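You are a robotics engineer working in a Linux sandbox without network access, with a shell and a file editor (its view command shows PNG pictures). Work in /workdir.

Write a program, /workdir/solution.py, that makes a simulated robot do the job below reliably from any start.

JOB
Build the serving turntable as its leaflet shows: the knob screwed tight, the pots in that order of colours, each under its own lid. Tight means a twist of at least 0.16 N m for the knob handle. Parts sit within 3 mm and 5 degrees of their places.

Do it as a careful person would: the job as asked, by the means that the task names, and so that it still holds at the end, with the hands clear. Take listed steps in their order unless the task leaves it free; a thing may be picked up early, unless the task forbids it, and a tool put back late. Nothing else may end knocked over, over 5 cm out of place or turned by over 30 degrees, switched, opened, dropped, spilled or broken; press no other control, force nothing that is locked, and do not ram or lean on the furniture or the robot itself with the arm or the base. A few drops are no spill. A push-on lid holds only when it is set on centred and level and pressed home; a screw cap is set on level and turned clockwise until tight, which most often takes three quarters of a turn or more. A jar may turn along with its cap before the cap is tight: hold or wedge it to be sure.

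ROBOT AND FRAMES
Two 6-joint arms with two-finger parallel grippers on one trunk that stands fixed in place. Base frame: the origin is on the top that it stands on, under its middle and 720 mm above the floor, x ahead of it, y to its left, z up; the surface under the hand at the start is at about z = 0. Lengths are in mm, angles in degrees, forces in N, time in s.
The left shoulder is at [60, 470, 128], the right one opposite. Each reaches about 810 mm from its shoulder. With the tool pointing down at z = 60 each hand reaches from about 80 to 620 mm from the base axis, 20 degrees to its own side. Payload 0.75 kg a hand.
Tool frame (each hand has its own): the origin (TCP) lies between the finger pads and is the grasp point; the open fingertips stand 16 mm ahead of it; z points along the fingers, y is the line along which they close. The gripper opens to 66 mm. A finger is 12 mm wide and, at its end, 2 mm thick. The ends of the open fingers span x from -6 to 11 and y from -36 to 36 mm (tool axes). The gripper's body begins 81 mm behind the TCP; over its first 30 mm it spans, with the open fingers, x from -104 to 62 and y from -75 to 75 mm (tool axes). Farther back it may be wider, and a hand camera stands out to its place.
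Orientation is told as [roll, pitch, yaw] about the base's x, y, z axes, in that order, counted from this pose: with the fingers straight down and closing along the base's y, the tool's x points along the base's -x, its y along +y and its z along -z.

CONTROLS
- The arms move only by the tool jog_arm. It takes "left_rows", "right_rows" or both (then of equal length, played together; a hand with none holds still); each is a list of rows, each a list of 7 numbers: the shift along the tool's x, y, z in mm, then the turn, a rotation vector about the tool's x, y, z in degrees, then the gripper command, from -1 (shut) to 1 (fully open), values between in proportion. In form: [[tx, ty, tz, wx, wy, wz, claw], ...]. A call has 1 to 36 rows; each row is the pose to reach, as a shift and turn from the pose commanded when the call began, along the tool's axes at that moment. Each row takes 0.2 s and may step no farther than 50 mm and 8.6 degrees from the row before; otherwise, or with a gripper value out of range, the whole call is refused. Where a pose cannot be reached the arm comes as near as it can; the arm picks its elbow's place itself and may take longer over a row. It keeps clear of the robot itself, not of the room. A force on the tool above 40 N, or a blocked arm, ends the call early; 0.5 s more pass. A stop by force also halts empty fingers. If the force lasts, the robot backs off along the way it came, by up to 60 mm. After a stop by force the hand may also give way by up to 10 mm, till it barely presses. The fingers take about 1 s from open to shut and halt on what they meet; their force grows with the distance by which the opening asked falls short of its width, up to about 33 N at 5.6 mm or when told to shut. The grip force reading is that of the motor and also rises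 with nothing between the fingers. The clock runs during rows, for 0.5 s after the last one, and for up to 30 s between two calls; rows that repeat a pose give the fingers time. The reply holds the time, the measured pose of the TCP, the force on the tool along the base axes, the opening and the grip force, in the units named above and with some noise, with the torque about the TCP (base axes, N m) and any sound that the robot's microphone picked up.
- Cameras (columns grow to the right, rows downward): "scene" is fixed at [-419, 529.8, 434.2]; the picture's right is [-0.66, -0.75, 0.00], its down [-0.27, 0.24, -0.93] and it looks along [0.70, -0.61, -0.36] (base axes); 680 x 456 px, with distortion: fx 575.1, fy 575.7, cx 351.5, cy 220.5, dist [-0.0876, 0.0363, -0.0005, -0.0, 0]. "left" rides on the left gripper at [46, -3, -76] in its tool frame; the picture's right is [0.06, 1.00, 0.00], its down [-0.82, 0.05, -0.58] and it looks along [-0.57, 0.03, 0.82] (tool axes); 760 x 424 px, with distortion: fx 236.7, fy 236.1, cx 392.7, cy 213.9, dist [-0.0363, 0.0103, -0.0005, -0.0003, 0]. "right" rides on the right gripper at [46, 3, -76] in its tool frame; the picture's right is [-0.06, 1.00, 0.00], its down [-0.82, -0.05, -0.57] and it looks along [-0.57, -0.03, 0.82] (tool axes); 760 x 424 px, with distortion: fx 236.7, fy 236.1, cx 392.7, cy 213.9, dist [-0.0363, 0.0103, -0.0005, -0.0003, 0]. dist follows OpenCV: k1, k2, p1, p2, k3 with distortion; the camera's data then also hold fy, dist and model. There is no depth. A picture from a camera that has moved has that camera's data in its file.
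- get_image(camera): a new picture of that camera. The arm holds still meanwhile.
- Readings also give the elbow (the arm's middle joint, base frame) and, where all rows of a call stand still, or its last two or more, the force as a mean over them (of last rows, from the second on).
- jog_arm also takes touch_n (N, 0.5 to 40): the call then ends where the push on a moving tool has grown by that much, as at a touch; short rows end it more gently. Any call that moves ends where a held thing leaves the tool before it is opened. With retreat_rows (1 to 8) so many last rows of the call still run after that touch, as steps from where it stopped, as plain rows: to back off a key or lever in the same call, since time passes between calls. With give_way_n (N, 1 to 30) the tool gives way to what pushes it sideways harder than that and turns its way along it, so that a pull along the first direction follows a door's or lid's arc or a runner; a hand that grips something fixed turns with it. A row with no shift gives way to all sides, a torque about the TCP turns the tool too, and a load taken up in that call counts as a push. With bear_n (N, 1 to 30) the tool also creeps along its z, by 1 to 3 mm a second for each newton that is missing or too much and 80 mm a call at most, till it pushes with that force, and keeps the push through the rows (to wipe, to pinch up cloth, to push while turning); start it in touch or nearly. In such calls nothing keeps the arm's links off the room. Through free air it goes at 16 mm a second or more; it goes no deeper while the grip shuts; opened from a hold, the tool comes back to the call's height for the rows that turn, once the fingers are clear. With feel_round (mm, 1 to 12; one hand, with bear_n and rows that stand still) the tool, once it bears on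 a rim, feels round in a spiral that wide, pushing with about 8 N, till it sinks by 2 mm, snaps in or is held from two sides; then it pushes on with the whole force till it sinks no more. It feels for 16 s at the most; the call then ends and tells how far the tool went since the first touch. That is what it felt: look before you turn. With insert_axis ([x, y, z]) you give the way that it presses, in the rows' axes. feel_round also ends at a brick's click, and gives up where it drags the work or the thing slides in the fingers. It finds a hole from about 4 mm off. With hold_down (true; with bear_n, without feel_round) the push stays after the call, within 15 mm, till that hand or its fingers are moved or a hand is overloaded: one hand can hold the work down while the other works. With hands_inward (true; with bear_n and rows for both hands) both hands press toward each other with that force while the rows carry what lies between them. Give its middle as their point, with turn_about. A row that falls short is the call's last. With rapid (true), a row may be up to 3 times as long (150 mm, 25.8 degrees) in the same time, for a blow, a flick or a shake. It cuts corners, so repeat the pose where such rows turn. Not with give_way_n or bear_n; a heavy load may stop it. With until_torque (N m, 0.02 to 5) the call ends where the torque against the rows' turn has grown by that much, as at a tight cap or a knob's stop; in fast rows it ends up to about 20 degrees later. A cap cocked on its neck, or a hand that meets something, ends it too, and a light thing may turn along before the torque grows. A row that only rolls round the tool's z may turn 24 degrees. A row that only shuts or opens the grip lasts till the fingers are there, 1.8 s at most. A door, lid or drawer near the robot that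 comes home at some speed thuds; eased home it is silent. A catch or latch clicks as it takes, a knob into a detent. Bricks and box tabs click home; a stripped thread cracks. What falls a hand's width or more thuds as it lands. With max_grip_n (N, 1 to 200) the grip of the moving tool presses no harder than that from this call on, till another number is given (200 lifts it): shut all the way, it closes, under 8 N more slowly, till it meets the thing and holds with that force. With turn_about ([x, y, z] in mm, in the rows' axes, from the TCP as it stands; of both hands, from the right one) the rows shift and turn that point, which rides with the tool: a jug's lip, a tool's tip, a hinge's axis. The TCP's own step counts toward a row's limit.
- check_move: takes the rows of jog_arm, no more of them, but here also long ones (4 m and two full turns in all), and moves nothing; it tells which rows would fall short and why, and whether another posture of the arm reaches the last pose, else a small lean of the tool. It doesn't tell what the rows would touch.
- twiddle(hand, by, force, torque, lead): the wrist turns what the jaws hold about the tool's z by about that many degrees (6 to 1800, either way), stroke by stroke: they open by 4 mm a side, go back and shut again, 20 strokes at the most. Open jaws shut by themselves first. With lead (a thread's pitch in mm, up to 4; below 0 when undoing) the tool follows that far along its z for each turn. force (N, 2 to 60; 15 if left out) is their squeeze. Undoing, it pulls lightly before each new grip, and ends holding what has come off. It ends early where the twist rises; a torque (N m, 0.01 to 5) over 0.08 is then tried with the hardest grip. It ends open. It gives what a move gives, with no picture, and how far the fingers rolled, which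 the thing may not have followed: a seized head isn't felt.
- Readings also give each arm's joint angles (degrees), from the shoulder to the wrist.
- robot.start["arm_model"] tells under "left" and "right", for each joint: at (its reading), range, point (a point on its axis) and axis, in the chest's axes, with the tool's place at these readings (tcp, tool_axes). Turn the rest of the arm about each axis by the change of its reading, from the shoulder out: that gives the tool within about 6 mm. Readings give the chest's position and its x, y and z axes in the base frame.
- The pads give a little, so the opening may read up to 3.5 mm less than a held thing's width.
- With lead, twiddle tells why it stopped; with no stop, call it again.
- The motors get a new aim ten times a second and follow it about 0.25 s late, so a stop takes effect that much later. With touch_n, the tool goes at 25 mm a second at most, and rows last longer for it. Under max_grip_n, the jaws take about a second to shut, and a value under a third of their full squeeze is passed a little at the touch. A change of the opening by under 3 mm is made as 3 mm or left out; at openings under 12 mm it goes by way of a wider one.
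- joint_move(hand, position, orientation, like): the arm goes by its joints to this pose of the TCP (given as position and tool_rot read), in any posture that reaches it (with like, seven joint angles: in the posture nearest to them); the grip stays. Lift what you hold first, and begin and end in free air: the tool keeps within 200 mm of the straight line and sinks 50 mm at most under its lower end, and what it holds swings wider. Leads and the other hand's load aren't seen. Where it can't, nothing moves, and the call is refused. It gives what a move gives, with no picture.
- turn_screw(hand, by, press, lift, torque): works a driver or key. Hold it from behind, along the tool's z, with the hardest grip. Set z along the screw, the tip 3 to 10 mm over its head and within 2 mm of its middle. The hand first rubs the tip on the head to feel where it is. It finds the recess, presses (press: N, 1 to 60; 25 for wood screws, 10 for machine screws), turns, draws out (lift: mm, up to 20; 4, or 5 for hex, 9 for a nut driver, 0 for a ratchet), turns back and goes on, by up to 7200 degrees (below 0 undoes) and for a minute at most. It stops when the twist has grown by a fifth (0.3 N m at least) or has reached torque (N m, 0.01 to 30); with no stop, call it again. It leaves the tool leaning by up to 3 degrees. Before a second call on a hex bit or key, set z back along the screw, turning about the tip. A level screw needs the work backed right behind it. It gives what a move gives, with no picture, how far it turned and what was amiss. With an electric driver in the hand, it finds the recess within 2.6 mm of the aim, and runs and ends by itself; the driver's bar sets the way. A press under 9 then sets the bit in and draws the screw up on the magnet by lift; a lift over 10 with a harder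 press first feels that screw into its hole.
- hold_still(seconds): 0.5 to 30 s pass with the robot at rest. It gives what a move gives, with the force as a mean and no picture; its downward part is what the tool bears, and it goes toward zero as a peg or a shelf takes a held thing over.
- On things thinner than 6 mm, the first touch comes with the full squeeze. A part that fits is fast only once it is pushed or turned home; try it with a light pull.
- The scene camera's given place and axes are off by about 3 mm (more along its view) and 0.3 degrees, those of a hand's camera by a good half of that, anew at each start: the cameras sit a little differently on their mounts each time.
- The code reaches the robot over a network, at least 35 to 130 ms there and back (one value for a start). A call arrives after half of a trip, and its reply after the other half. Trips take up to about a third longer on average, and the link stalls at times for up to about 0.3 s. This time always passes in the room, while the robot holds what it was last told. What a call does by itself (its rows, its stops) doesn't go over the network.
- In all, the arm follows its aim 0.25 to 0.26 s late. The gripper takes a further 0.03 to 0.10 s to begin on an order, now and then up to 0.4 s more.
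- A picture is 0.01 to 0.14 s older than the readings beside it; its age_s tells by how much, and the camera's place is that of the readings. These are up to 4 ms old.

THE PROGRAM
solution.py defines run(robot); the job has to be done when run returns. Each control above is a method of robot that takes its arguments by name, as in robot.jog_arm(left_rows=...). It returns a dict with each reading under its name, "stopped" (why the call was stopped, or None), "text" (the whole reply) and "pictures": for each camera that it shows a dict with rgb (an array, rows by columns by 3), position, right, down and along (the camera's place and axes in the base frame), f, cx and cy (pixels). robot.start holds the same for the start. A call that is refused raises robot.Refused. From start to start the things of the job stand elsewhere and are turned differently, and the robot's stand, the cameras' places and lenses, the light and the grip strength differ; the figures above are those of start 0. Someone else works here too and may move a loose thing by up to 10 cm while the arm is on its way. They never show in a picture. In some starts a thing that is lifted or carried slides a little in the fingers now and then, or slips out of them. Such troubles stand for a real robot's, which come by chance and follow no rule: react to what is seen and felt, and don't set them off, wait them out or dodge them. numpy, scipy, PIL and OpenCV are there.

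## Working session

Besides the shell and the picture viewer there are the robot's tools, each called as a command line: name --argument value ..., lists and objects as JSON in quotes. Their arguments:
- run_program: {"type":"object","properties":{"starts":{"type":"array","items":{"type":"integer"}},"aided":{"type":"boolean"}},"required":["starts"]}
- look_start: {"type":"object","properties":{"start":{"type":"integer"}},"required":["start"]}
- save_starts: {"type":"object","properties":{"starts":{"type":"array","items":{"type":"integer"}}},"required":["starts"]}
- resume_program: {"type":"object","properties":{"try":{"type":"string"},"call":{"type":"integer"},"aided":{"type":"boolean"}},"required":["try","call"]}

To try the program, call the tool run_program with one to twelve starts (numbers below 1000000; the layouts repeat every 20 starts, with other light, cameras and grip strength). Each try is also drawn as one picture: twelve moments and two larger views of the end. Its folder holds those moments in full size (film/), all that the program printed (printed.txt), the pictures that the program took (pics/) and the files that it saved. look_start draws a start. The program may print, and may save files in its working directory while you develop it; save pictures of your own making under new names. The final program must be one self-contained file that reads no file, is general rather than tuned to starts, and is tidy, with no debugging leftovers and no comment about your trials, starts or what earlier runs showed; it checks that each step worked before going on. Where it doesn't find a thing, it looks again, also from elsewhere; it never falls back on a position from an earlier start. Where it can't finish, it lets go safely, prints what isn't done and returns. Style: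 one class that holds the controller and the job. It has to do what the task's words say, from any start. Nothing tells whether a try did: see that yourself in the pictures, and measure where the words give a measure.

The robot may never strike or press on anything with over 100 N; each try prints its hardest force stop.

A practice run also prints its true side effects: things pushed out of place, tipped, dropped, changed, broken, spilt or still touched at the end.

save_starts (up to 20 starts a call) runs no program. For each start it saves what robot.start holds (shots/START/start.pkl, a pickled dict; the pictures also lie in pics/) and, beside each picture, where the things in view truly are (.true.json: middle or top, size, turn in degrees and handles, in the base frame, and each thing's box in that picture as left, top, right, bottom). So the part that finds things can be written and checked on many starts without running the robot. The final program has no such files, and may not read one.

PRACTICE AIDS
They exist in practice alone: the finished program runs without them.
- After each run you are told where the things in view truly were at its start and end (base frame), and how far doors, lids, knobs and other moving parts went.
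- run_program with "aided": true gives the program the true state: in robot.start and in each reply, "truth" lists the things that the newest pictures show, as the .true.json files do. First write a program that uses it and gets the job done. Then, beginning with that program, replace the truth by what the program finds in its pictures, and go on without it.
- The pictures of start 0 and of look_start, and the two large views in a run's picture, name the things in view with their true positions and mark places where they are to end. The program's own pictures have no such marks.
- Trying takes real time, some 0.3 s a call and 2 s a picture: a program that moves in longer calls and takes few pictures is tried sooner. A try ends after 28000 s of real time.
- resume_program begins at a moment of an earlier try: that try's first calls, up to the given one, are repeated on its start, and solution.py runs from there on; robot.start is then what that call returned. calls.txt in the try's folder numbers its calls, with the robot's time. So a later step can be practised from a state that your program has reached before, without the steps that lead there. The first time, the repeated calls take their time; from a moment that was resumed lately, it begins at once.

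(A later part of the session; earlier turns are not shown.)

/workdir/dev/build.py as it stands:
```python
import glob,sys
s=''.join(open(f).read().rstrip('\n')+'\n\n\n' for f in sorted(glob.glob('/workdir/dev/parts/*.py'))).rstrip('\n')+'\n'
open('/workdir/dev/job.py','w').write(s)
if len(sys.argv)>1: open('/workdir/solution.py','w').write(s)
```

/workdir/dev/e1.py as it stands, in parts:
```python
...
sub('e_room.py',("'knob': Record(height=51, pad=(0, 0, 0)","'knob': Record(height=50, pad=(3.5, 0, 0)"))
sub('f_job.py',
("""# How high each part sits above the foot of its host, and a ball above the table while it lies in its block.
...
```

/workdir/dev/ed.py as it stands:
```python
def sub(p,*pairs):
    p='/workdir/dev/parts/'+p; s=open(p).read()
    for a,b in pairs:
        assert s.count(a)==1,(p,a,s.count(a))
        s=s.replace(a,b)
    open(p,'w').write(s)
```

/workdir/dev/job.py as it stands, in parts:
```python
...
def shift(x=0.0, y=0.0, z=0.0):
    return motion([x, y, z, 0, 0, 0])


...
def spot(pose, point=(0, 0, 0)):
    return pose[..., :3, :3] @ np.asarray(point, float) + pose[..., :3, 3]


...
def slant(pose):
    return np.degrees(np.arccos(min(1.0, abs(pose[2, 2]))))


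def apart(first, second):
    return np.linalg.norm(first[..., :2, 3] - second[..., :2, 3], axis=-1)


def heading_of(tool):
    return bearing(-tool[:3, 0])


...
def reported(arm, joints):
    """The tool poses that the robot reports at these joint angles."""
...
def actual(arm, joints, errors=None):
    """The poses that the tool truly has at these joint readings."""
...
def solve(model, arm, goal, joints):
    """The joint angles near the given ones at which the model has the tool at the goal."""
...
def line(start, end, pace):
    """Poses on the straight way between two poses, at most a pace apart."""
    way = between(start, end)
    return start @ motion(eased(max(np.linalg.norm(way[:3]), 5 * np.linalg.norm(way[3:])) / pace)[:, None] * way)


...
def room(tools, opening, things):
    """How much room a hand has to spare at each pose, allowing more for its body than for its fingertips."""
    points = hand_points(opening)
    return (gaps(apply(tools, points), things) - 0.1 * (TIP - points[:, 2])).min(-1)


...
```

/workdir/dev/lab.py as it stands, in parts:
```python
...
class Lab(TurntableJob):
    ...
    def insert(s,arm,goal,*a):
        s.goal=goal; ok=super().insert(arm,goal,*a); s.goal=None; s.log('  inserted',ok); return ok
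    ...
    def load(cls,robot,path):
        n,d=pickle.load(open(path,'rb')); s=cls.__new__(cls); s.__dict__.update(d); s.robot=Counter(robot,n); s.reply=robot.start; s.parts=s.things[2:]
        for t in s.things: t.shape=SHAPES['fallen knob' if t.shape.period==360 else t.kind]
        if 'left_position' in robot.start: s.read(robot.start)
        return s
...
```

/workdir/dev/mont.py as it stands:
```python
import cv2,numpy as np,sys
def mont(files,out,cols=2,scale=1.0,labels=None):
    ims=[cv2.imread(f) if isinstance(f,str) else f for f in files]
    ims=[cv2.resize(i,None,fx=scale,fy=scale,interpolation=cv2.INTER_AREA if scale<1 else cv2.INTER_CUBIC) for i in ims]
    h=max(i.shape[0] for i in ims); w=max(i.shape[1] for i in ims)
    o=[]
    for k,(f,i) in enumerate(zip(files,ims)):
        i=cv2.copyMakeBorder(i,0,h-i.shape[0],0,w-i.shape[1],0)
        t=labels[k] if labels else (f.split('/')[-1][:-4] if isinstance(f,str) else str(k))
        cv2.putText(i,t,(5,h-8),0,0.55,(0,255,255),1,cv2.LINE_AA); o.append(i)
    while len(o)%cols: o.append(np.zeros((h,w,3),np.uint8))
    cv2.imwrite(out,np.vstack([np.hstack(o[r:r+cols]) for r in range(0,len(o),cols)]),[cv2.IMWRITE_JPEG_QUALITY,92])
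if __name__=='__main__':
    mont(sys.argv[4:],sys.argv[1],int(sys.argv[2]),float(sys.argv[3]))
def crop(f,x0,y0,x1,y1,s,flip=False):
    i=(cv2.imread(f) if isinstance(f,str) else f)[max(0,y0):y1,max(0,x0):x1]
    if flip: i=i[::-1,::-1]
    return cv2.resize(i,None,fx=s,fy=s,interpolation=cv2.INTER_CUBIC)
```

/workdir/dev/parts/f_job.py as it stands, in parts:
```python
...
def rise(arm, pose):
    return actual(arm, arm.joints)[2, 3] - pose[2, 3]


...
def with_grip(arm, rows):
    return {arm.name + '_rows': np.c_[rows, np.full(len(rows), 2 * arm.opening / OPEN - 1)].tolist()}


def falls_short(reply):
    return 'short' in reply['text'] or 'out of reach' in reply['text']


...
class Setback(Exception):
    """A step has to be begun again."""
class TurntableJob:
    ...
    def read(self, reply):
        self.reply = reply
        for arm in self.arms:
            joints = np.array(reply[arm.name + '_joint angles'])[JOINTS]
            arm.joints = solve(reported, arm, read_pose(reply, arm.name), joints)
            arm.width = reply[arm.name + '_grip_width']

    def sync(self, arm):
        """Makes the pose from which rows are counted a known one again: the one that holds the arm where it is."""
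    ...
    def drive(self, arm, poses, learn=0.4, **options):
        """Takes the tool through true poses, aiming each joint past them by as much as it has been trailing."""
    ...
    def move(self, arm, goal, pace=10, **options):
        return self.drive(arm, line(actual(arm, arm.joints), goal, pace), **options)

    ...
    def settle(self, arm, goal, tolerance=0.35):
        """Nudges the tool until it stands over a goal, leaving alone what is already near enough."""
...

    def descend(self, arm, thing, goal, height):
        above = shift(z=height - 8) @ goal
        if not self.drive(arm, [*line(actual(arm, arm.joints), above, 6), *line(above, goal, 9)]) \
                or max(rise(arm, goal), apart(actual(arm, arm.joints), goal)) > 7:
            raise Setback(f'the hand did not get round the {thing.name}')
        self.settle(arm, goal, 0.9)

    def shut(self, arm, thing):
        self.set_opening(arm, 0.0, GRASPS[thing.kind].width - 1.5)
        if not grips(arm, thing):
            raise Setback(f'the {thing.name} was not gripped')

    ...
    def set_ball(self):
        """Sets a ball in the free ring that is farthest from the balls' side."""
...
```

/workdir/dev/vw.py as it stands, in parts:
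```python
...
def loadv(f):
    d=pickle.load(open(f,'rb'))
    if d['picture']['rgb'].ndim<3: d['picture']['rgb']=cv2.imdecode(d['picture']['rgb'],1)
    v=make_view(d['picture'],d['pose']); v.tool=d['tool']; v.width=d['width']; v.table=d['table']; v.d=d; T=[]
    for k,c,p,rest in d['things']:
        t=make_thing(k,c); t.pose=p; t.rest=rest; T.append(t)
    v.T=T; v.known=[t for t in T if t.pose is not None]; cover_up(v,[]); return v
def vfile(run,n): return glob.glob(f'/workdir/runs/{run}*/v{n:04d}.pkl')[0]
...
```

```bash
cd /workdir; D=runs/051_start2028; ls $D | tail -n +20; cat dev/lab.py | sed -n 1,140p
```

```text
ck_528.pkl
ck_547.pkl
ck_559.pkl
ck_587.pkl
ck_597.pkl
ck_618.pkl
ck_637.pkl
film
film.png
log.txt
pics
printed.txt
solution.py
v0007.pkl
v0010.pkl
v0013.pkl
v0016.pkl
v0019.pkl
v0022.pkl
v0027.pkl
v0030.pkl
v0033.pkl
v0036.pkl
v0039.pkl
v0042.pkl
v0045.pkl
v0048.pkl
v0051.pkl
v0054.pkl
v0059.pkl
v0062.pkl
v0065.pkl
v0068.pkl
v0073.pkl
v0076.pkl
v0081.pkl
v0084.pkl
v0087.pkl
v0093.pkl
v0103.pkl
v0106.pkl
v0112.pkl
v0122.pkl
v0125.pkl
v0131.pkl
v0141.pkl
v0144.pkl
v0151.pkl
v0161.pkl
v0164.pkl
v0176.pkl
v0181.pkl
v0188.pkl
v0203.pkl
v0213.pkl
v0216.pkl
v0217.pkl
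v0220.pkl
v0227.pkl
v0239.pkl
v0244.pkl
v0252.pkl
v0263.pkl
v0267.pkl
v0270.pkl
v0275.pkl
v0286.pkl
v0296.pkl
v0303.pkl
v0311.pkl
v0323.pkl
v0333.pkl
v0341.pkl
v0349.pkl
v0359.pkl
v0362.pkl
v0369.pkl
v0378.pkl
v0381.pkl
v0390.pkl
v0398.pkl
v0401.pkl
v0411.pkl
v0423.pkl
v0426.pkl
v0434.pkl
v0438.pkl
v0453.pkl
v0456.pkl
v0459.pkl
v0467.pkl
v0473.pkl
v0476.pkl
v0487.pkl
v0490.pkl
v0493.pkl
v0499.pkl
v0508.pkl
v0511.pkl
v0518.pkl
v0528.pkl
v0531.pkl
v0538.pkl
v0547.pkl
v0550.pkl
v0562.pkl
v0565.pkl
v0568.pkl
v0575.pkl
v0587.pkl
v0590.pkl
v0597.pkl
v0600.pkl
v0606.pkl
v0618.pkl
v0621.pkl
v0627.pkl
v0637.pkl
v0638.pkl
v0641.pkl
# development harness around the job: logging, overlays, checkpoints
import pickle,sys,time,traceback,copy,os
from job import *
import job
np.set_printoptions(precision=1,suppress=True,linewidth=220)
LOG=[None]
def note(*a):
    if LOG[0] is None: LOG[0]=open('log.txt','w')
    print(*a,file=LOG[0],flush=True)
def both(*a): print(*a); note(*a)
class Counter:
    def __init__(s,robot,n=0): s.r=robot; s.n=n; s.start=robot.start; s.Refused=robot.Refused; s.last=None; s.truth={}
    def __getattr__(s,k):
        f=getattr(s.r,k)
        def g(**a):
            s.n+=1
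            try: r=f(**a)
            except s.Refused as e: both(f'  [{s.n}] REFUSED',str(e)[:200]); raise
            s.last=r; t=r.get('text','')
            if k=='check_move':
                if 'short' in t: note(f'  [{s.n}] refused way',t[t.find('row'):][:110])
            elif r.get('stopped') or 'reach' in t or 'short' in t: (note if 'torque grew' in str(r.get('stopped')) or 'it sank' in str(r.get('stopped')) else both)(f'  [{s.n}] {k} STOP',(r.get('stopped') or t[max(0,t.find('short')-70):][:110]).replace('\n',' ')[:200])
            if any(w in t.lower() for w in('sound','heard','click','thud')): both(f'  [{s.n}] SOUND',[l[:150] for l in t.split('\n') if any(w in l.lower() for w in('sound','heard','click','thud'))])
            return r
        return g
def overlay(v,items):
    im=v.picture['rgb'][...,::-1].copy()
    for edges,P,col in items:
        _,u,_,seen=show(v,edges,P)
        for x in u[seen].round().astype(int): im[min(max(x[1],0),423),min(max(x[0],0),759)]=col
    return im
def rs(r): return f'seen {r.seen:.2f} sup {r.support:.2f} like {r.likeness:.2f}'
class Lab(TurntableJob):
    verbose=True; until=None
    def log(s,*a): note(f'[{s.robot.n}|{s.reply["clock"]:.0f}s]',*a)
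    def look(s,arm):
        v=super().look(arm); v.n=s.robot.n; p=dict(v.picture); p['rgb']=cv2.imencode('.png',p['rgb'])[1]
        pickle.dump(dict(picture=p,pose=v.pose,tool=v.tool,width=v.width,table=v.table,arm=arm.name,held=arm.held and arm.held.name,grip=arm.grip,things=[(t.kind,t.colour,t.pose,t.rest) for t in s.things]),open(f'v{v.n:04d}.pkl','wb'))
        s.log('look',arm.name,spot(v.tool)); return v
    def measure(s,view,thing,span,*a,**k):
        r=super().measure(view,thing,span,*a,**k)
        if r or span<100: s.log('  see' if span<100 else '  FIND',thing.name,'none' if r is None else 'FALLEN '*(r.shape is SHAPES['fallen knob'])+f'{spot(r.pose)} {rs(r)} tilt {slant(r.pose):.1f}'+(f' d={spot(r.pose)-spot(thing.pose)}' if thing.pose is not None else ''))
        return r
    def measure_grip(s,view):
        g=view.arm.grip; r=super().measure_grip(view)
        if r: s.log('  grip',view.arm.held.name,f'{between(g,view.arm.grip)} sup {r.support:.2f} w {view.arm.width}' if r.support>.45 else f'sup {r.support:.2f} none')
        return r
    def set_thread(s,left):
        s.log('  thread %.1f'%left); super().set_thread(left)
    def state(s,arm,goal=None,tag=''):
        T=actual(arm,arm.joints); s.log(tag,'at',spot(T),'' if goal is None else f'err {spot(T)-spot(goal)} rot {between(goal,T)[3:]}','w',arm.width,'F',s.reply[arm.name+'_contact_force'],'T',s.reply[arm.name+'_ft_torque'])
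    def shut(s,arm,thing):
        T=actual(arm,arm.joints); s.log('shut on',thing.name,'lean %.0f'%slant(T),'j6 %.0f'%arm.joints[5],'in tool',between(T,thing.pose@shift(z=GRASPS[thing.kind].height))[:3])
        try: super().shut(arm,thing)
        finally: s.log('  width',arm.width)
    def settle(s,arm,goal,*a):
        g=getattr(s,'goal',None); s.goal=None; super().settle(arm,goal,*a); s.goal=g
        if g is not None: s.state(arm,g,'insert '+arm.held.name)
    def insert(s,arm,goal,*a):
        s.goal=goal; ok=super().insert(arm,goal,*a); s.goal=None; s.log('  inserted',ok); return ok
    def drive(s,arm,poses,*a,**k):
        ok=super().drive(arm,poses,*a,**k)
        if getattr(s,'goal',None) is not None: s.state(arm,s.goal,'    spiral' if len(poses)==33 else '    down')
        return ok
    def roll(s,arm,angle,pace,**k):
        ok=super().roll(arm,angle,pace,**k)
        if angle>-150: s.state(arm,None,f'  roll {ok} j6 {arm.joints[5]:.0f}')
        return ok
    def wring(s,arm,angle,**k):
        ok=super().wring(arm,angle,**k); s.log(f'  wring {angle:.0f} {k.get("until_torque","")} {ok} j6 {arm.joints[5]+160:.0f} z {actual(arm,arm.joints)[2,3]:.0f} ff',s.reply['right_finger_force']); return ok
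    def free_hands(s):
        s.goal=None; super().free_hands()
    def step(s):
        s.save(s.robot.n)
        if s.until and s.until(s): raise Unfinished('stop asked')
        try: return super().step()
        except Setback as e: s.log('SETBACK',e); print(f'[{s.robot.n}]',end=' '); raise
    def search(s):
        n=s.robot.n; super().search()
        if s.robot.n>n: s.log('searched in',s.robot.n-n,'calls'); s.summary()
    def save(s,tag):
        d={k:v for k,v in s.__dict__.items() if k not in('robot','reply','until')}
        pickle.dump((s.robot.n,d),open(f'ck_{tag}.pkl','wb')); note('=== STEP',s.robot.n,'placed',sum(t.placed for t in s.things),'real %.0f'%(time.time()-T0))
    @classmethod
    def load(cls,robot,path):
        n,d=pickle.load(open(path,'rb')); s=cls.__new__(cls); s.__dict__.update(d); s.robot=Counter(robot,n); s.reply=robot.start; s.parts=s.things[2:]
        for t in s.things: t.shape=SHAPES['fallen knob' if t.shape.period==360 else t.kind]
        if 'left_position' in robot.start: s.read(robot.start)
        return s
    def summary(s):
        note('order',s.order); note('errors',s.left.errors,s.right.errors)
        note({t.name:None if t.pose is None else tuple(spot(t.pose)[:2].round().astype(int).tolist()) for t in s.things if t.kind!='ball'},[None if t.pose is None else tuple(spot(t.pose)[:2].round().astype(int).tolist()) for t in s.balls])
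T0=time.time()
def full(robot): Lab(Counter(robot)).run()
```

```bash
cd /workdir/dev; cat vw.py | head -60; ls ../runs/051_start2028/pics | sed -n 70,100p; ls ../runs/051_start2028/film
```

```text
from lab import *
from mont import *
import glob
def loadv(f):
    d=pickle.load(open(f,'rb'))
    if d['picture']['rgb'].ndim<3: d['picture']['rgb']=cv2.imdecode(d['picture']['rgb'],1)
    v=make_view(d['picture'],d['pose']); v.tool=d['tool']; v.width=d['width']; v.table=d['table']; v.d=d; T=[]
    for k,c,p,rest in d['things']:
        t=make_thing(k,c); t.pose=p; t.rest=rest; T.append(t)
    v.T=T; v.known=[t for t in T if t.pose is not None]; cover_up(v,[]); return v
def vfile(run,n): return glob.glob(f'/workdir/runs/{run}*/v{n:04d}.pkl')[0]
def vs(run): return [int(f[-8:-4]) for f in sorted(glob.glob(f'/workdir/runs/{run}*/v*.pkl'))]
def sheet(run,ns,cols=2,scale=1.0,ov=True,box=None):
    ims=[]
    for n in ns:
        v=loadv(vfile(run,n)); im=overlay(v,[(t.shape.edges,t.pose,(255,255,0)) for t in v.known] if ov else [])[::-1,::-1].copy()
        ims.append(im if box is None else im[box[1]:box[3],box[0]:box[2]].copy())
    mont(ims,'/workdir/view/a.jpg',cols,scale,[str(n) for n in ns])
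if __name__=='__main__': sheet(sys.argv[1],[int(x) for x in sys.argv[2:]])
154_left.png
165_left.json
165_left.png
168_left.json
168_left.png
176_left.json
176_left.png
187_left.json
187_left.png
191_left.json
191_left.png
204_left.json
204_left.png
209_left.json
209_left.png
217_left.json
217_left.png
233_left.json
233_left.png
244_left.json
244_left.png
247_left.json
247_left.png
248_left.json
248_left.png
251_left.json
251_left.png
259_left.json
259_left.png
272_left.json
272_left.png
00_0s.png
01_40s.png
02_66s.png
03_106s.png
04_162s.png
05_203s.png
06_285s.png
07_359s.png
08_505s.png
09_710s.png
10_788s.png
11_914s.png
```

```bash
cd /workdir/dev; python vw.py 051_start2028 188; cat > t28.py <<'E'
from vw import *
n,d=pickle.load(open('/workdir/runs/051_start2028/ck_181.pkl','rb'))
arm=d['left']
v=loadv(vfile('051_start2028',188))
print(v.tool, heading_of(v.tool), slant(v.tool))
j=solve(actual,arm,v.tool,arm.joints); print('hover',j, arm.limits)
for dz in (0,10,20,30,35,40):
    P=shift(z=-dz)@v.tool
    j=solve(actual,arm,P,j); print(dz,spot(P),j,room(P,31,[]), spot(reported(arm,j)))
print(arm.errors)
for t in v.known: print(t.name, spot(t.pose))
E
python t28.py
```

```text
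[[ -1.    0.2  -0.2 194.4]
 [  0.2   1.    0.  443. ]
 [  0.2   0.   -1.   69.8]
 [  0.    0.    0.    1. ]] -11.412623800706463 10.315011325016998
hover [ 11.3 -26.8 148.6   2.6  67.8  -0. ] [[-175. -104.    2. -175. -105. -175.]
 [ 175.   70.  178.  175.  126.  175.]]
0 [194.4 443.   69.8] [ 11.3 -26.8 148.6   2.6  67.8  -0. ] 17.689133644020018 [195.3 434.4  67.6]
10 [194.4 443.   59.8] [ 11.4 -25.2 149.9   2.6  65.   -0. ] 17.689133644020018 [195.5 434.5  57.6]
20 [194.4 443.   49.8] [ 11.4 -23.5 151.    2.6  62.2  -0. ] 17.689133644020018 [195.6 434.6  47.6]
30 [194.4 443.   39.8] [ 11.4 -21.6 152.1   2.6  59.2  -0. ] 17.689133644020018 [195.8 434.8  37.5]
35 [194.4 443.   34.8] [ 11.4 -20.6 152.6   2.6  57.7  -0. ] 17.689133644020018 [195.8 434.9  32.5]
40 [194.4 443.   29.8] [ 11.4 -19.6 153.1   2.6  56.2  -0. ] 13.633201724795821 [195.9 435.   27.5]
[ 0.1 -0.   0.2 -2.5  0.1 -0.  -0.3  0.3  3.9  0.2  0.4 -0.2 -0.   0.2 -0.   0.4 -0.  -0.1]
base [307.7  -1.7   0. ]
leaflet [549.2 -30.1  59. ]
platter [356.7 290.3   0. ]
red pot [ 441.8 -249.5    0. ]
green pot [ 610.9 -170.4    0. ]
yellow pot [ 330.4 -176.4    0. ]
blue pot [ 528.  -173.9    0. ]
white pot [ 418.  -170.7    0. ]
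red lid [ 328.4 -256.7    0. ]
green lid [ 228.4 -276.8    0. ]
yellow lid [ 291.7 -367.8    0. ]
blue lid [ 245.8 -182.1    0. ]
white lid [  99.  -285.8    0. ]
knob [ 440.2 -377.6    0. ]
ball [190.8 444.3  11. ]
ball [235.9  20.1  22. ]
ball [362.5  49.5  22. ]
ball [379.4 -23.6  22. ]
ball [252.9 -52.9  22. ]
ball [324.6 -74.8  22. ]
```

View /workdir/view/a.jpg

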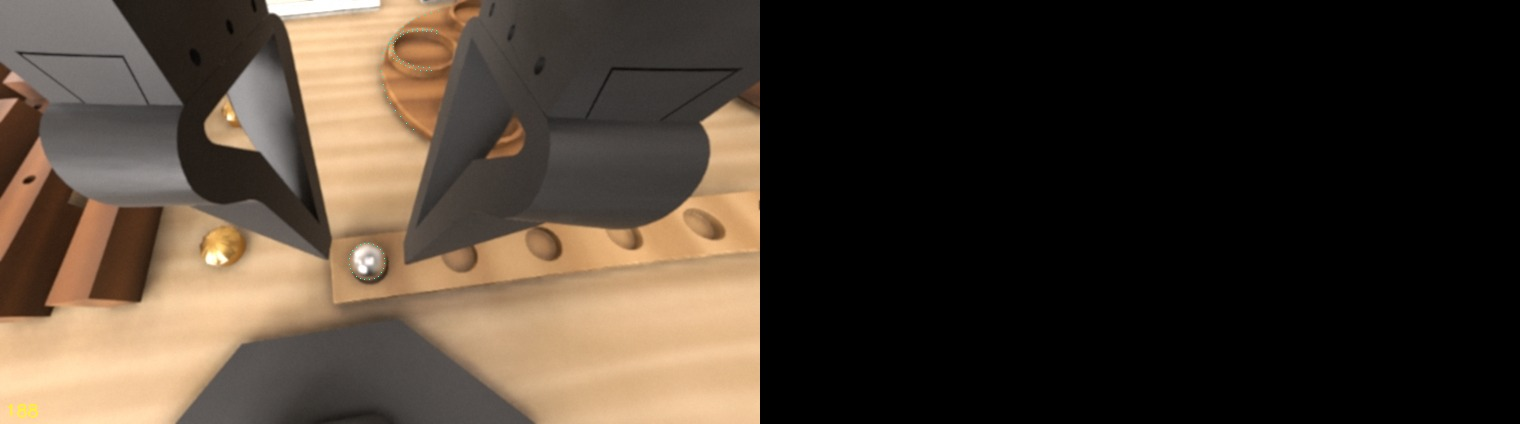

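```bash
cd /workdir/dev; cat use.sh; cat > /workdir/solution.py <<'E'
import sys; sys.path.insert(0,'/workdir/dev')
from lab import *
class X(Lab):
    def send(s,arm,rows,aim,**k):
        s.read(s.robot.jog_arm(**with_grip(arm, rows), **k))
        print(s.robot.n,'rows',len(rows),'last',rows[-1][:3],'at',spot(actual(arm,arm.joints)),'aim',spot(actual(arm,aim)),'F',s.reply[arm.name+'_contact_force'],'T',s.reply[arm.name+'_ft_torque'],s.reply['stopped'])
        arm.aim = aim
        if s.reply['stopped'] or falls_short(s.reply):
            s.sync(arm)
            return False
        return True
def run(robot):
    s=X.load(robot,'/workdir/runs/051_start2028/ck_181.pkl')
    s.set_ball()
E
```

```text
#!/bin/bash
# use.sh            -> full logged run ; use.sh RUN CALL -> resume from a checkpoint
cd /workdir/dev; python build.py
if [ -z "$1" ]; then B="lab.full(robot)"; else B="lab.Lab.load(robot,'/workdir/runs/$1/ck_$2.pkl').run()"; fi
printf "import sys; sys.path.insert(0,'/workdir/dev')\nimport lab\ndef run(robot): $B\n" > ../solution.py
```

resume_program --try "051_start2028" --call 181

```text
start 2028: the program ran to its end; ended at 267 s after 29 calls; force stops 3, the hardest at 48 N; side effects: none; picture: runs/052_start2028/film.png
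truly, at the start (base frame, mm): turntable base middle [305.0, -5.0, 50.0], turned -77.0 degrees; steel ball middle [194.0, 442.0, 21.0], turned -92.0 degrees; steel ball middle [192.0, 390.0, 21.0], turned -92.0 degrees; steel ball middle [190.0, 338.0, 21.0], turned -92.0 degrees; steel ball middle [188.0, 286.0, 21.0], turned -92.0 degrees; steel ball middle [186.0, 234.0, 21.0], turned -92.0 degrees; steel ball middle [184.0, 182.0, 21.0], turned -92.0 degrees; platter middle [357.0, 284.0, 22.0], turned -92.0 degrees; relish pot middle [412.0, -176.0, 21.0], turned -88.0 degrees; relish pot middle [523.0, -180.0, 21.0], turned -84.0 degrees; pot lid middle [241.0, -186.0, 16.0], turned -87.0 degrees; relish pot middle [325.0, -181.0, 21.0], turned -85.0 degrees; pot lid middle [284.0, -372.0, 16.0], turned -91.0 degrees; relish pot middle [605.0, -177.0, 21.0], turned -103.0 degrees; pot lid middle [222.0, -280.0, 16.0], turned -66.0 degrees; relish pot middle [436.0, -256.0, 21.0], turned -96.0 degrees
truly, at the end (base frame, mm): turntable base middle [304.0, -7.0, 50.0], turned -77.0 degrees; steel ball middle [288.0, 67.0, 32.0], turned -102.0 degrees; steel ball middle [232.0, 16.0, 32.0], turned -131.0 degrees; steel ball middle [359.0, 45.0, 32.0], turned -134.0 degrees; steel ball middle [249.0, -57.0, 32.0], turned -125.0 degrees; steel ball middle [376.0, -29.0, 32.0], turned -77.0 degrees; steel ball middle [321.0, -79.0, 32.0], turned -45.0 degrees; platter middle [357.0, 284.0, 22.0], turned -92.0 degrees; relish pot middle [412.0, -176.0, 21.0], turned -88.0 degrees; pot lid middle [93.0, -288.0, 16.0], turned -110.0 degrees; relish pot middle [523.0, -180.0, 21.0], turned -84.0 degrees; pot lid middle [241.0, -186.0, 16.0], turned -87.0 degrees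; relish pot middle [325.0, -181.0, 21.0], turned -85.0 degrees; pot lid middle [284.0, -372.0, 16.0], turned -91.0 degrees; relish pot middle [605.0, -177.0, 21.0], turned -103.0 degrees; pot lid middle [222.0, -280.0, 16.0], turned -66.0 degrees
0.02, -0.12, 0.01] stopped in row 2 (left hand): the force on the tool passed its limit at 44 N (the readings are from after the stop); the commanded pose is now the measured one
193 rows 2 last [3.5 1.8 6.9] at [196.8 441.4  34. ] aim [195.1 443.2  28.5] F [-2.8, -1.6, 35.0] T [0.06, 0.29, -0.06] None
194 rows 2 last [-8.  -0.2 -5. ] at [197.8 441.4  34.2] aim [203.6 441.8  32.2] F [-14.9, -3.0, 29.8] T [0.1, 0.26, -0.03] None
  [195] jog_arm STOP stopped in row 2 (left hand): the force on the tool passed its limit at 43 N (the readings are from after the stop); the commanded pose is now the measured one
195 rows 2 last [8.2 0.7 5.5] at [198.  441.6  34.5] aim [194.8 443.7  27.9] F [-3.3, -0.5, 12.6] T [0.1, -0.16, -0.02] stopped in row 2 (left hand): the force on the tool passed its limit at 43 N (the readings are from after the stop); the commanded pose is now the measured one
197 rows 2 last [9.1 1.4 7.3] at [198.  441.7  34.3] aim [190.5 444.6  28.7] F [1.7, -4.1, 28.5] T [0.06, 0.03, -0.02] None
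  [198] jog_arm STOP stopped in row 1 (left hand): the force on the tool passed its limit at 48 N (the readings are from after the stop); the commanded pose is now the measured one
198 rows 1 last [0. 0. 0.] at [197.6 441.2  34.7] aim [190.5 444.6  28.7] F [-0.3, -2.0, 7.9] T [0.1, 0.0, -0.04] stopped in row 1 (left hand): the force on the tool passed its limit at 48 N (the readings are from after the stop); the commanded pose is now the measured one
200 rows 1 last [-0.  0.  0.] at [197.9 441.6  34.7] aim [199.6 441.4  34.7] F [0.0, 1.0, 12.4] T [0.02, 0.22, -0.02] None
201 rows 5 last [ -0.7  -0.  -16.8] at [198.7 442.   46.3] aim [202.8 441.7  51.2] F [-0.6, 0.2, -4.5] T [-0.02, -0.16, -0.02] None
203 rows 16 last [-144.1 -355.6  -39.1] at [294.2  69.3  77.7] aim [296.1  64.7  85.3] F [-2.6, 6.9, -1.5] T [-0.16, -0.05, 0.05] None
205 rows 8 last [-5.1  0.2 49.2] at [294.1  66.8  48.3] aim [292.7  66.8  36. ] F [0.0, 0.9, 22.8] T [0.28, 0.1, -0.02] None
206 rows 2 last [ -2.   -0.9 -10.2] at [294.3  66.4  48.4] aim [294.3  63.4  45.8] F [-3.7, 9.4, 9.2] T [-0.12, -0.04, -0.04] None
207 rows 2 last [  2.1  -1.2 -26.3] at [293.6  64.2  52.9] aim [295.4  61.1  71.8] F [4.8, -7.3, -0.9] T [0.15, 0.05, -0.04] None
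208 rows 1 last [0. 0. 0.] at [293.1  63.9  52.9] aim [295.4  61.1  71.8] F [1.4, -1.4, -2.5] T [-0.11, -0.1, -0.02] None
209 rows 6 last [  2.1  -1.8 -32.7] at [292.7  64.6  80.6] aim [295.7  60.2 104.6] F [-0.3, 0.7, -3.6] T [-0.1, -0.08, 0.06] None
```

```bash
cd /workdir; cut -c1-190 runs/052_start2028/printed.txt | head -12; grep -h "shut on ball" runs/05[01]*/log.txt | awk '{print $(NF)}' | tr -d ']' | sort -n | awk '{a[NR]=$1} END{print NR,a[1],a[int(NR*.1)],a[int(NR/2)],a[int(NR*.9)],a[NR-2],a[NR-1],a[NR]}'
```

```text
187 rows 16 last [412.  129.2   4.5] at [194.3 443.2  70.4] aim [193.6 443.8  71.2] F [4.3, -1.7, -0.3] T [-0.01, -0.14, 0.01] None
189 rows 9 last [-9.1  1.4 40.5] at [196.5 441.4  34. ] aim [195.6 442.5  29.9] F [-5.4, 1.3, 36.0] T [-0.08, 0.34, 0.01] None
190 rows 2 last [0.2 0.3 0.7] at [196.7 441.3  34. ] aim [195.4 442.8  29.2] F [-5.9, 1.2, 37.7] T [-0.06, 0.35, -0.02] None
  [191] jog_arm STOP stopped in row 2 (left hand): the force on the tool passed its limit at 44 N (the readings are from after the stop); the commanded pose is now the measured one
191 rows 2 last [0.2 0.4 0.7] at [196.8 441.3  34.3] aim [195.1 443.2  28.5] F [-2.4, -0.4, 15.9] T [0.02, -0.12, 0.01] stopped in row 2 (left hand): the force on the tool passed its limit a
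193 rows 2 last [3.5 1.8 6.9] at [196.8 441.4  34. ] aim [195.1 443.2  28.5] F [-2.8, -1.6, 35.0] T [0.06, 0.29, -0.06] None
194 rows 2 last [-8.  -0.2 -5. ] at [197.8 441.4  34.2] aim [203.6 441.8  32.2] F [-14.9, -3.0, 29.8] T [0.1, 0.26, -0.03] None
  [195] jog_arm STOP stopped in row 2 (left hand): the force on the tool passed its limit at 43 N (the readings are from after the stop); the commanded pose is now the measured one
195 rows 2 last [8.2 0.7 5.5] at [198.  441.6  34.5] aim [194.8 443.7  27.9] F [-3.3, -0.5, 12.6] T [0.1, -0.16, -0.02] stopped in row 2 (left hand): the force on the tool passed its limit a
197 rows 2 last [9.1 1.4 7.3] at [198.  441.7  34.3] aim [190.5 444.6  28.7] F [1.7, -4.1, 28.5] T [0.06, 0.03, -0.02] None
  [198] jog_arm STOP stopped in row 1 (left hand): the force on the tool passed its limit at 48 N (the readings are from after the stop); the commanded pose is now the measured one
198 rows 1 last [0. 0. 0.] at [197.6 441.2  34.7] aim [190.5 444.6  28.7] F [-0.3, -2.0, 7.9] T [0.1, 0.0, -0.04] stopped in row 1 (left hand): the force on the tool passed its limit at 48 N
120  11.3 12.2 12.6 13.3 13.3 14.5
```

```bash
cd /workdir/dev; python - <<'E'
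from ed import sub
sub('f_job.py',('''    def descend(self, arm, thing, goal, height):
        above = shift(z=height - 8) @ goal
        if not self.drive(arm, [*line(actual(arm, arm.joints), above, 6), *line(above, goal, 9)]) \\
                or max(rise(arm, goal), apart(actual(arm, arm.joints), goal)) > 7:
            raise Setback(f'the hand did not get round the {thing.name}')
        self.settle(arm, goal, 0.9)
''','''    def descend(self, arm, thing, goal, height):
        """Lowers the open fingers round a thing; fingertips that come to rest just short of the goal stay there."""
        above, lag = shift(z=height - 8) @ goal, arm.lag.copy()
        ran = self.drive(arm, [*line(actual(arm, arm.joints), above, 6), *line(above, goal, 9)])
        if max(rise(arm, goal), apart(actual(arm, arm.joints), goal)) > 7:
            raise Setback(f'the hand did not get round the {thing.name}')
        if not ran or self.reply[arm.name + '_contact_force'][2] > 20:
            goal, arm.lag = shift(z=rise(arm, goal)) @ goal, lag
            self.move(arm, goal, learn=0)
        self.settle(arm, goal, 0.9)
'''))
E
python build.py
```

```text
(no output)
```

resume_program --try "051_start2028" --call 181

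```text
start 2028: the program ran to its end; ended at 264 s after 26 calls; force stops 0; side effects: none; picture: runs/053_start2028/film.png
truly, at the start (base frame, mm): turntable base middle [305.0, -5.0, 50.0], turned -77.0 degrees; steel ball middle [194.0, 442.0, 21.0], turned -92.0 degrees; steel ball middle [192.0, 390.0, 21.0], turned -92.0 degrees; steel ball middle [190.0, 338.0, 21.0], turned -92.0 degrees; steel ball middle [188.0, 286.0, 21.0], turned -92.0 degrees; steel ball middle [186.0, 234.0, 21.0], turned -92.0 degrees; steel ball middle [184.0, 182.0, 21.0], turned -92.0 degrees; platter middle [357.0, 284.0, 22.0], turned -92.0 degrees; relish pot middle [412.0, -176.0, 21.0], turned -88.0 degrees; relish pot middle [523.0, -180.0, 21.0], turned -84.0 degrees; pot lid middle [241.0, -186.0, 16.0], turned -87.0 degrees; relish pot middle [325.0, -181.0, 21.0], turned -85.0 degrees; pot lid middle [284.0, -372.0, 16.0], turned -91.0 degrees; relish pot middle [605.0, -177.0, 21.0], turned -103.0 degrees; pot lid middle [222.0, -280.0, 16.0], turned -66.0 degrees; relish pot middle [436.0, -256.0, 21.0], turned -96.0 degrees
truly, at the end (base frame, mm): turntable base middle [304.0, -7.0, 50.0], turned -77.0 degrees; steel ball middle [288.0, 67.0, 32.0], turned -145.0 degrees; steel ball middle [232.0, 16.0, 32.0], turned -131.0 degrees; steel ball middle [359.0, 45.0, 32.0], turned -134.0 degrees; steel ball middle [249.0, -57.0, 32.0], turned -125.0 degrees; steel ball middle [376.0, -29.0, 32.0], turned -77.0 degrees; steel ball middle [321.0, -79.0, 32.0], turned -45.0 degrees; platter middle [357.0, 284.0, 22.0], turned -92.0 degrees; relish pot middle [412.0, -176.0, 21.0], turned -88.0 degrees; pot lid middle [93.0, -288.0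, 16.0], turned -110.0 degrees; relish pot middle [523.0, -180.0, 21.0], turned -84.0 degrees; pot lid middle [241.0, -186.0, 16.0], turned -87.0 degrees; relish pot middle [325.0, -181.0, 21.0], turned -85.0 degrees; pot lid middle [284.0, -372.0, 16.0], turned -91.0 degrees; relish pot middle [605.0, -177.0, 21.0], turned -103.0 degrees; pot lid middle [222.0, -280.0, 16.0], turned -66.0 degrees
187 rows 16 last [412.  129.2   4.5] at [194.7 442.7  70.3] aim [193.6 443.8  71.2] F [4.3, -2.6, -0.2] T [-0.07, -0.14, 0.06] None
189 rows 9 last [-9.1  1.6 40.5] at [196.6 441.5  34.1] aim [195.6 442.7  29.8] F [-8.2, 2.5, 30.6] T [0.08, 0.35, -0.02] None
190 rows 2 last [-3.  -0.5 -6.7] at [196.8 441.5  34.6] aim [199.6 441.8  36. ] F [-5.5, 1.5, 7.6] T [-0.03, -0.1, -0.01] None
191 rows 2 last [5.1 0.5 1. ] at [196.6 441.7  34.5] aim [194.6 443.2  35.8] F [6.4, -3.1, 5.8] T [0.09, 0.03, -0.07] None
192 rows 2 last [0.3 0.2 0.1] at [196.5 441.8  34.6] aim [194.3 443.4  35.7] F [5.0, -2.8, 2.1] T [0.02, -0.18, -0.03] None
193 rows 1 last [ 0. -0. -0.] at [195.4 442.7  34.6] aim [194.3 443.4  35.7] F [5.2, -1.9, 6.5] T [0.14, 0.13, -0.03] None
194 rows 6 last [ -3.8  -0.7 -16.7] at [195.5 443.2  46.2] aim [200.6 442.5  51.6] F [0.6, 0.6, -4.4] T [-0.02, -0.14, 0.01] None
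196 rows 16 last [-145.2 -356.8  -49.5] at [292.   67.7  88.8] aim [294.3  63.7  96.8] F [-3.7, 6.8, -1.6] T [0.06, 0.04, -0.01] None
198 rows 8 last [-5.   4.3 48.5] at [292.7  68.6  48.6] aim [294.5  67.4  48. ] F [-0.4, 2.2, 9.7] T [0.26, -0.03, 0.02] None
199 rows 2 last [-2.4 -2.8 -8. ] at [293.   68.1  49.2] aim [294.3  63.   55.6] F [-2.9, 6.4, -1.0] T [-0.12, -0.15, 0.0] None
200 rows 2 last [  2.3  -0.8 -18.3] at [293.5  66.8  54.5] aim [294.7  62.3  73.9] F [4.2, -8.1, -0.4] T [0.09, 0.06, -0.04] None
201 rows 2 last [ 0.8  1.  23.5] at [293.2  67.5  48.6] aim [292.9  65.1  50.7] F [-2.3, 2.9, 3.8] T [-0.14, -0.16, 0.02] None
202 rows 2 last [ -1.8  -1.3 -29.4] at [294.3  65.9  57.5] aim [296.   59.8  79.5] F [-0.5, 0.6, -3.0] T [-0.19, -0.04, -0.01] None
203 rows 2 last [ 3.2  1.2 28.1] at [293.4  64.7  50.7] aim [293.   64.9  51.9] F [0.5, 0.0, 1.8] T [0.1, -0.01, -0.04] None
204 rows 2 last [  2.8   1.5 -20.8] at [292.9  66.1  54.5] aim [295.2  66.   72.8] F [3.2, -6.3, -1.4] T [-0.16, -0.07, 0.01] None
205 rows 1 last [ 0. -0.  0.] at [292.   67.1  55. ] aim [295.2  66.   72.8] F [4.0, -8.0, -1.0] T [0.13, 0.01, -0.03] None
206 rows 6 last [  2.2  -2.2 -35.7] at [292.3  67.2  85.2] aim [295.7  63.9 108.5] F [0.0, 0.8, -3.5] T [-0.1, -0.11, 0.01] None
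```

```bash
cd /workdir/dev; cp -r parts parts_053; ./use.sh; cat ../solution.py
```

```text
import sys; sys.path.insert(0,'/workdir/dev')
import lab
def run(robot): lab.full(robot)
```

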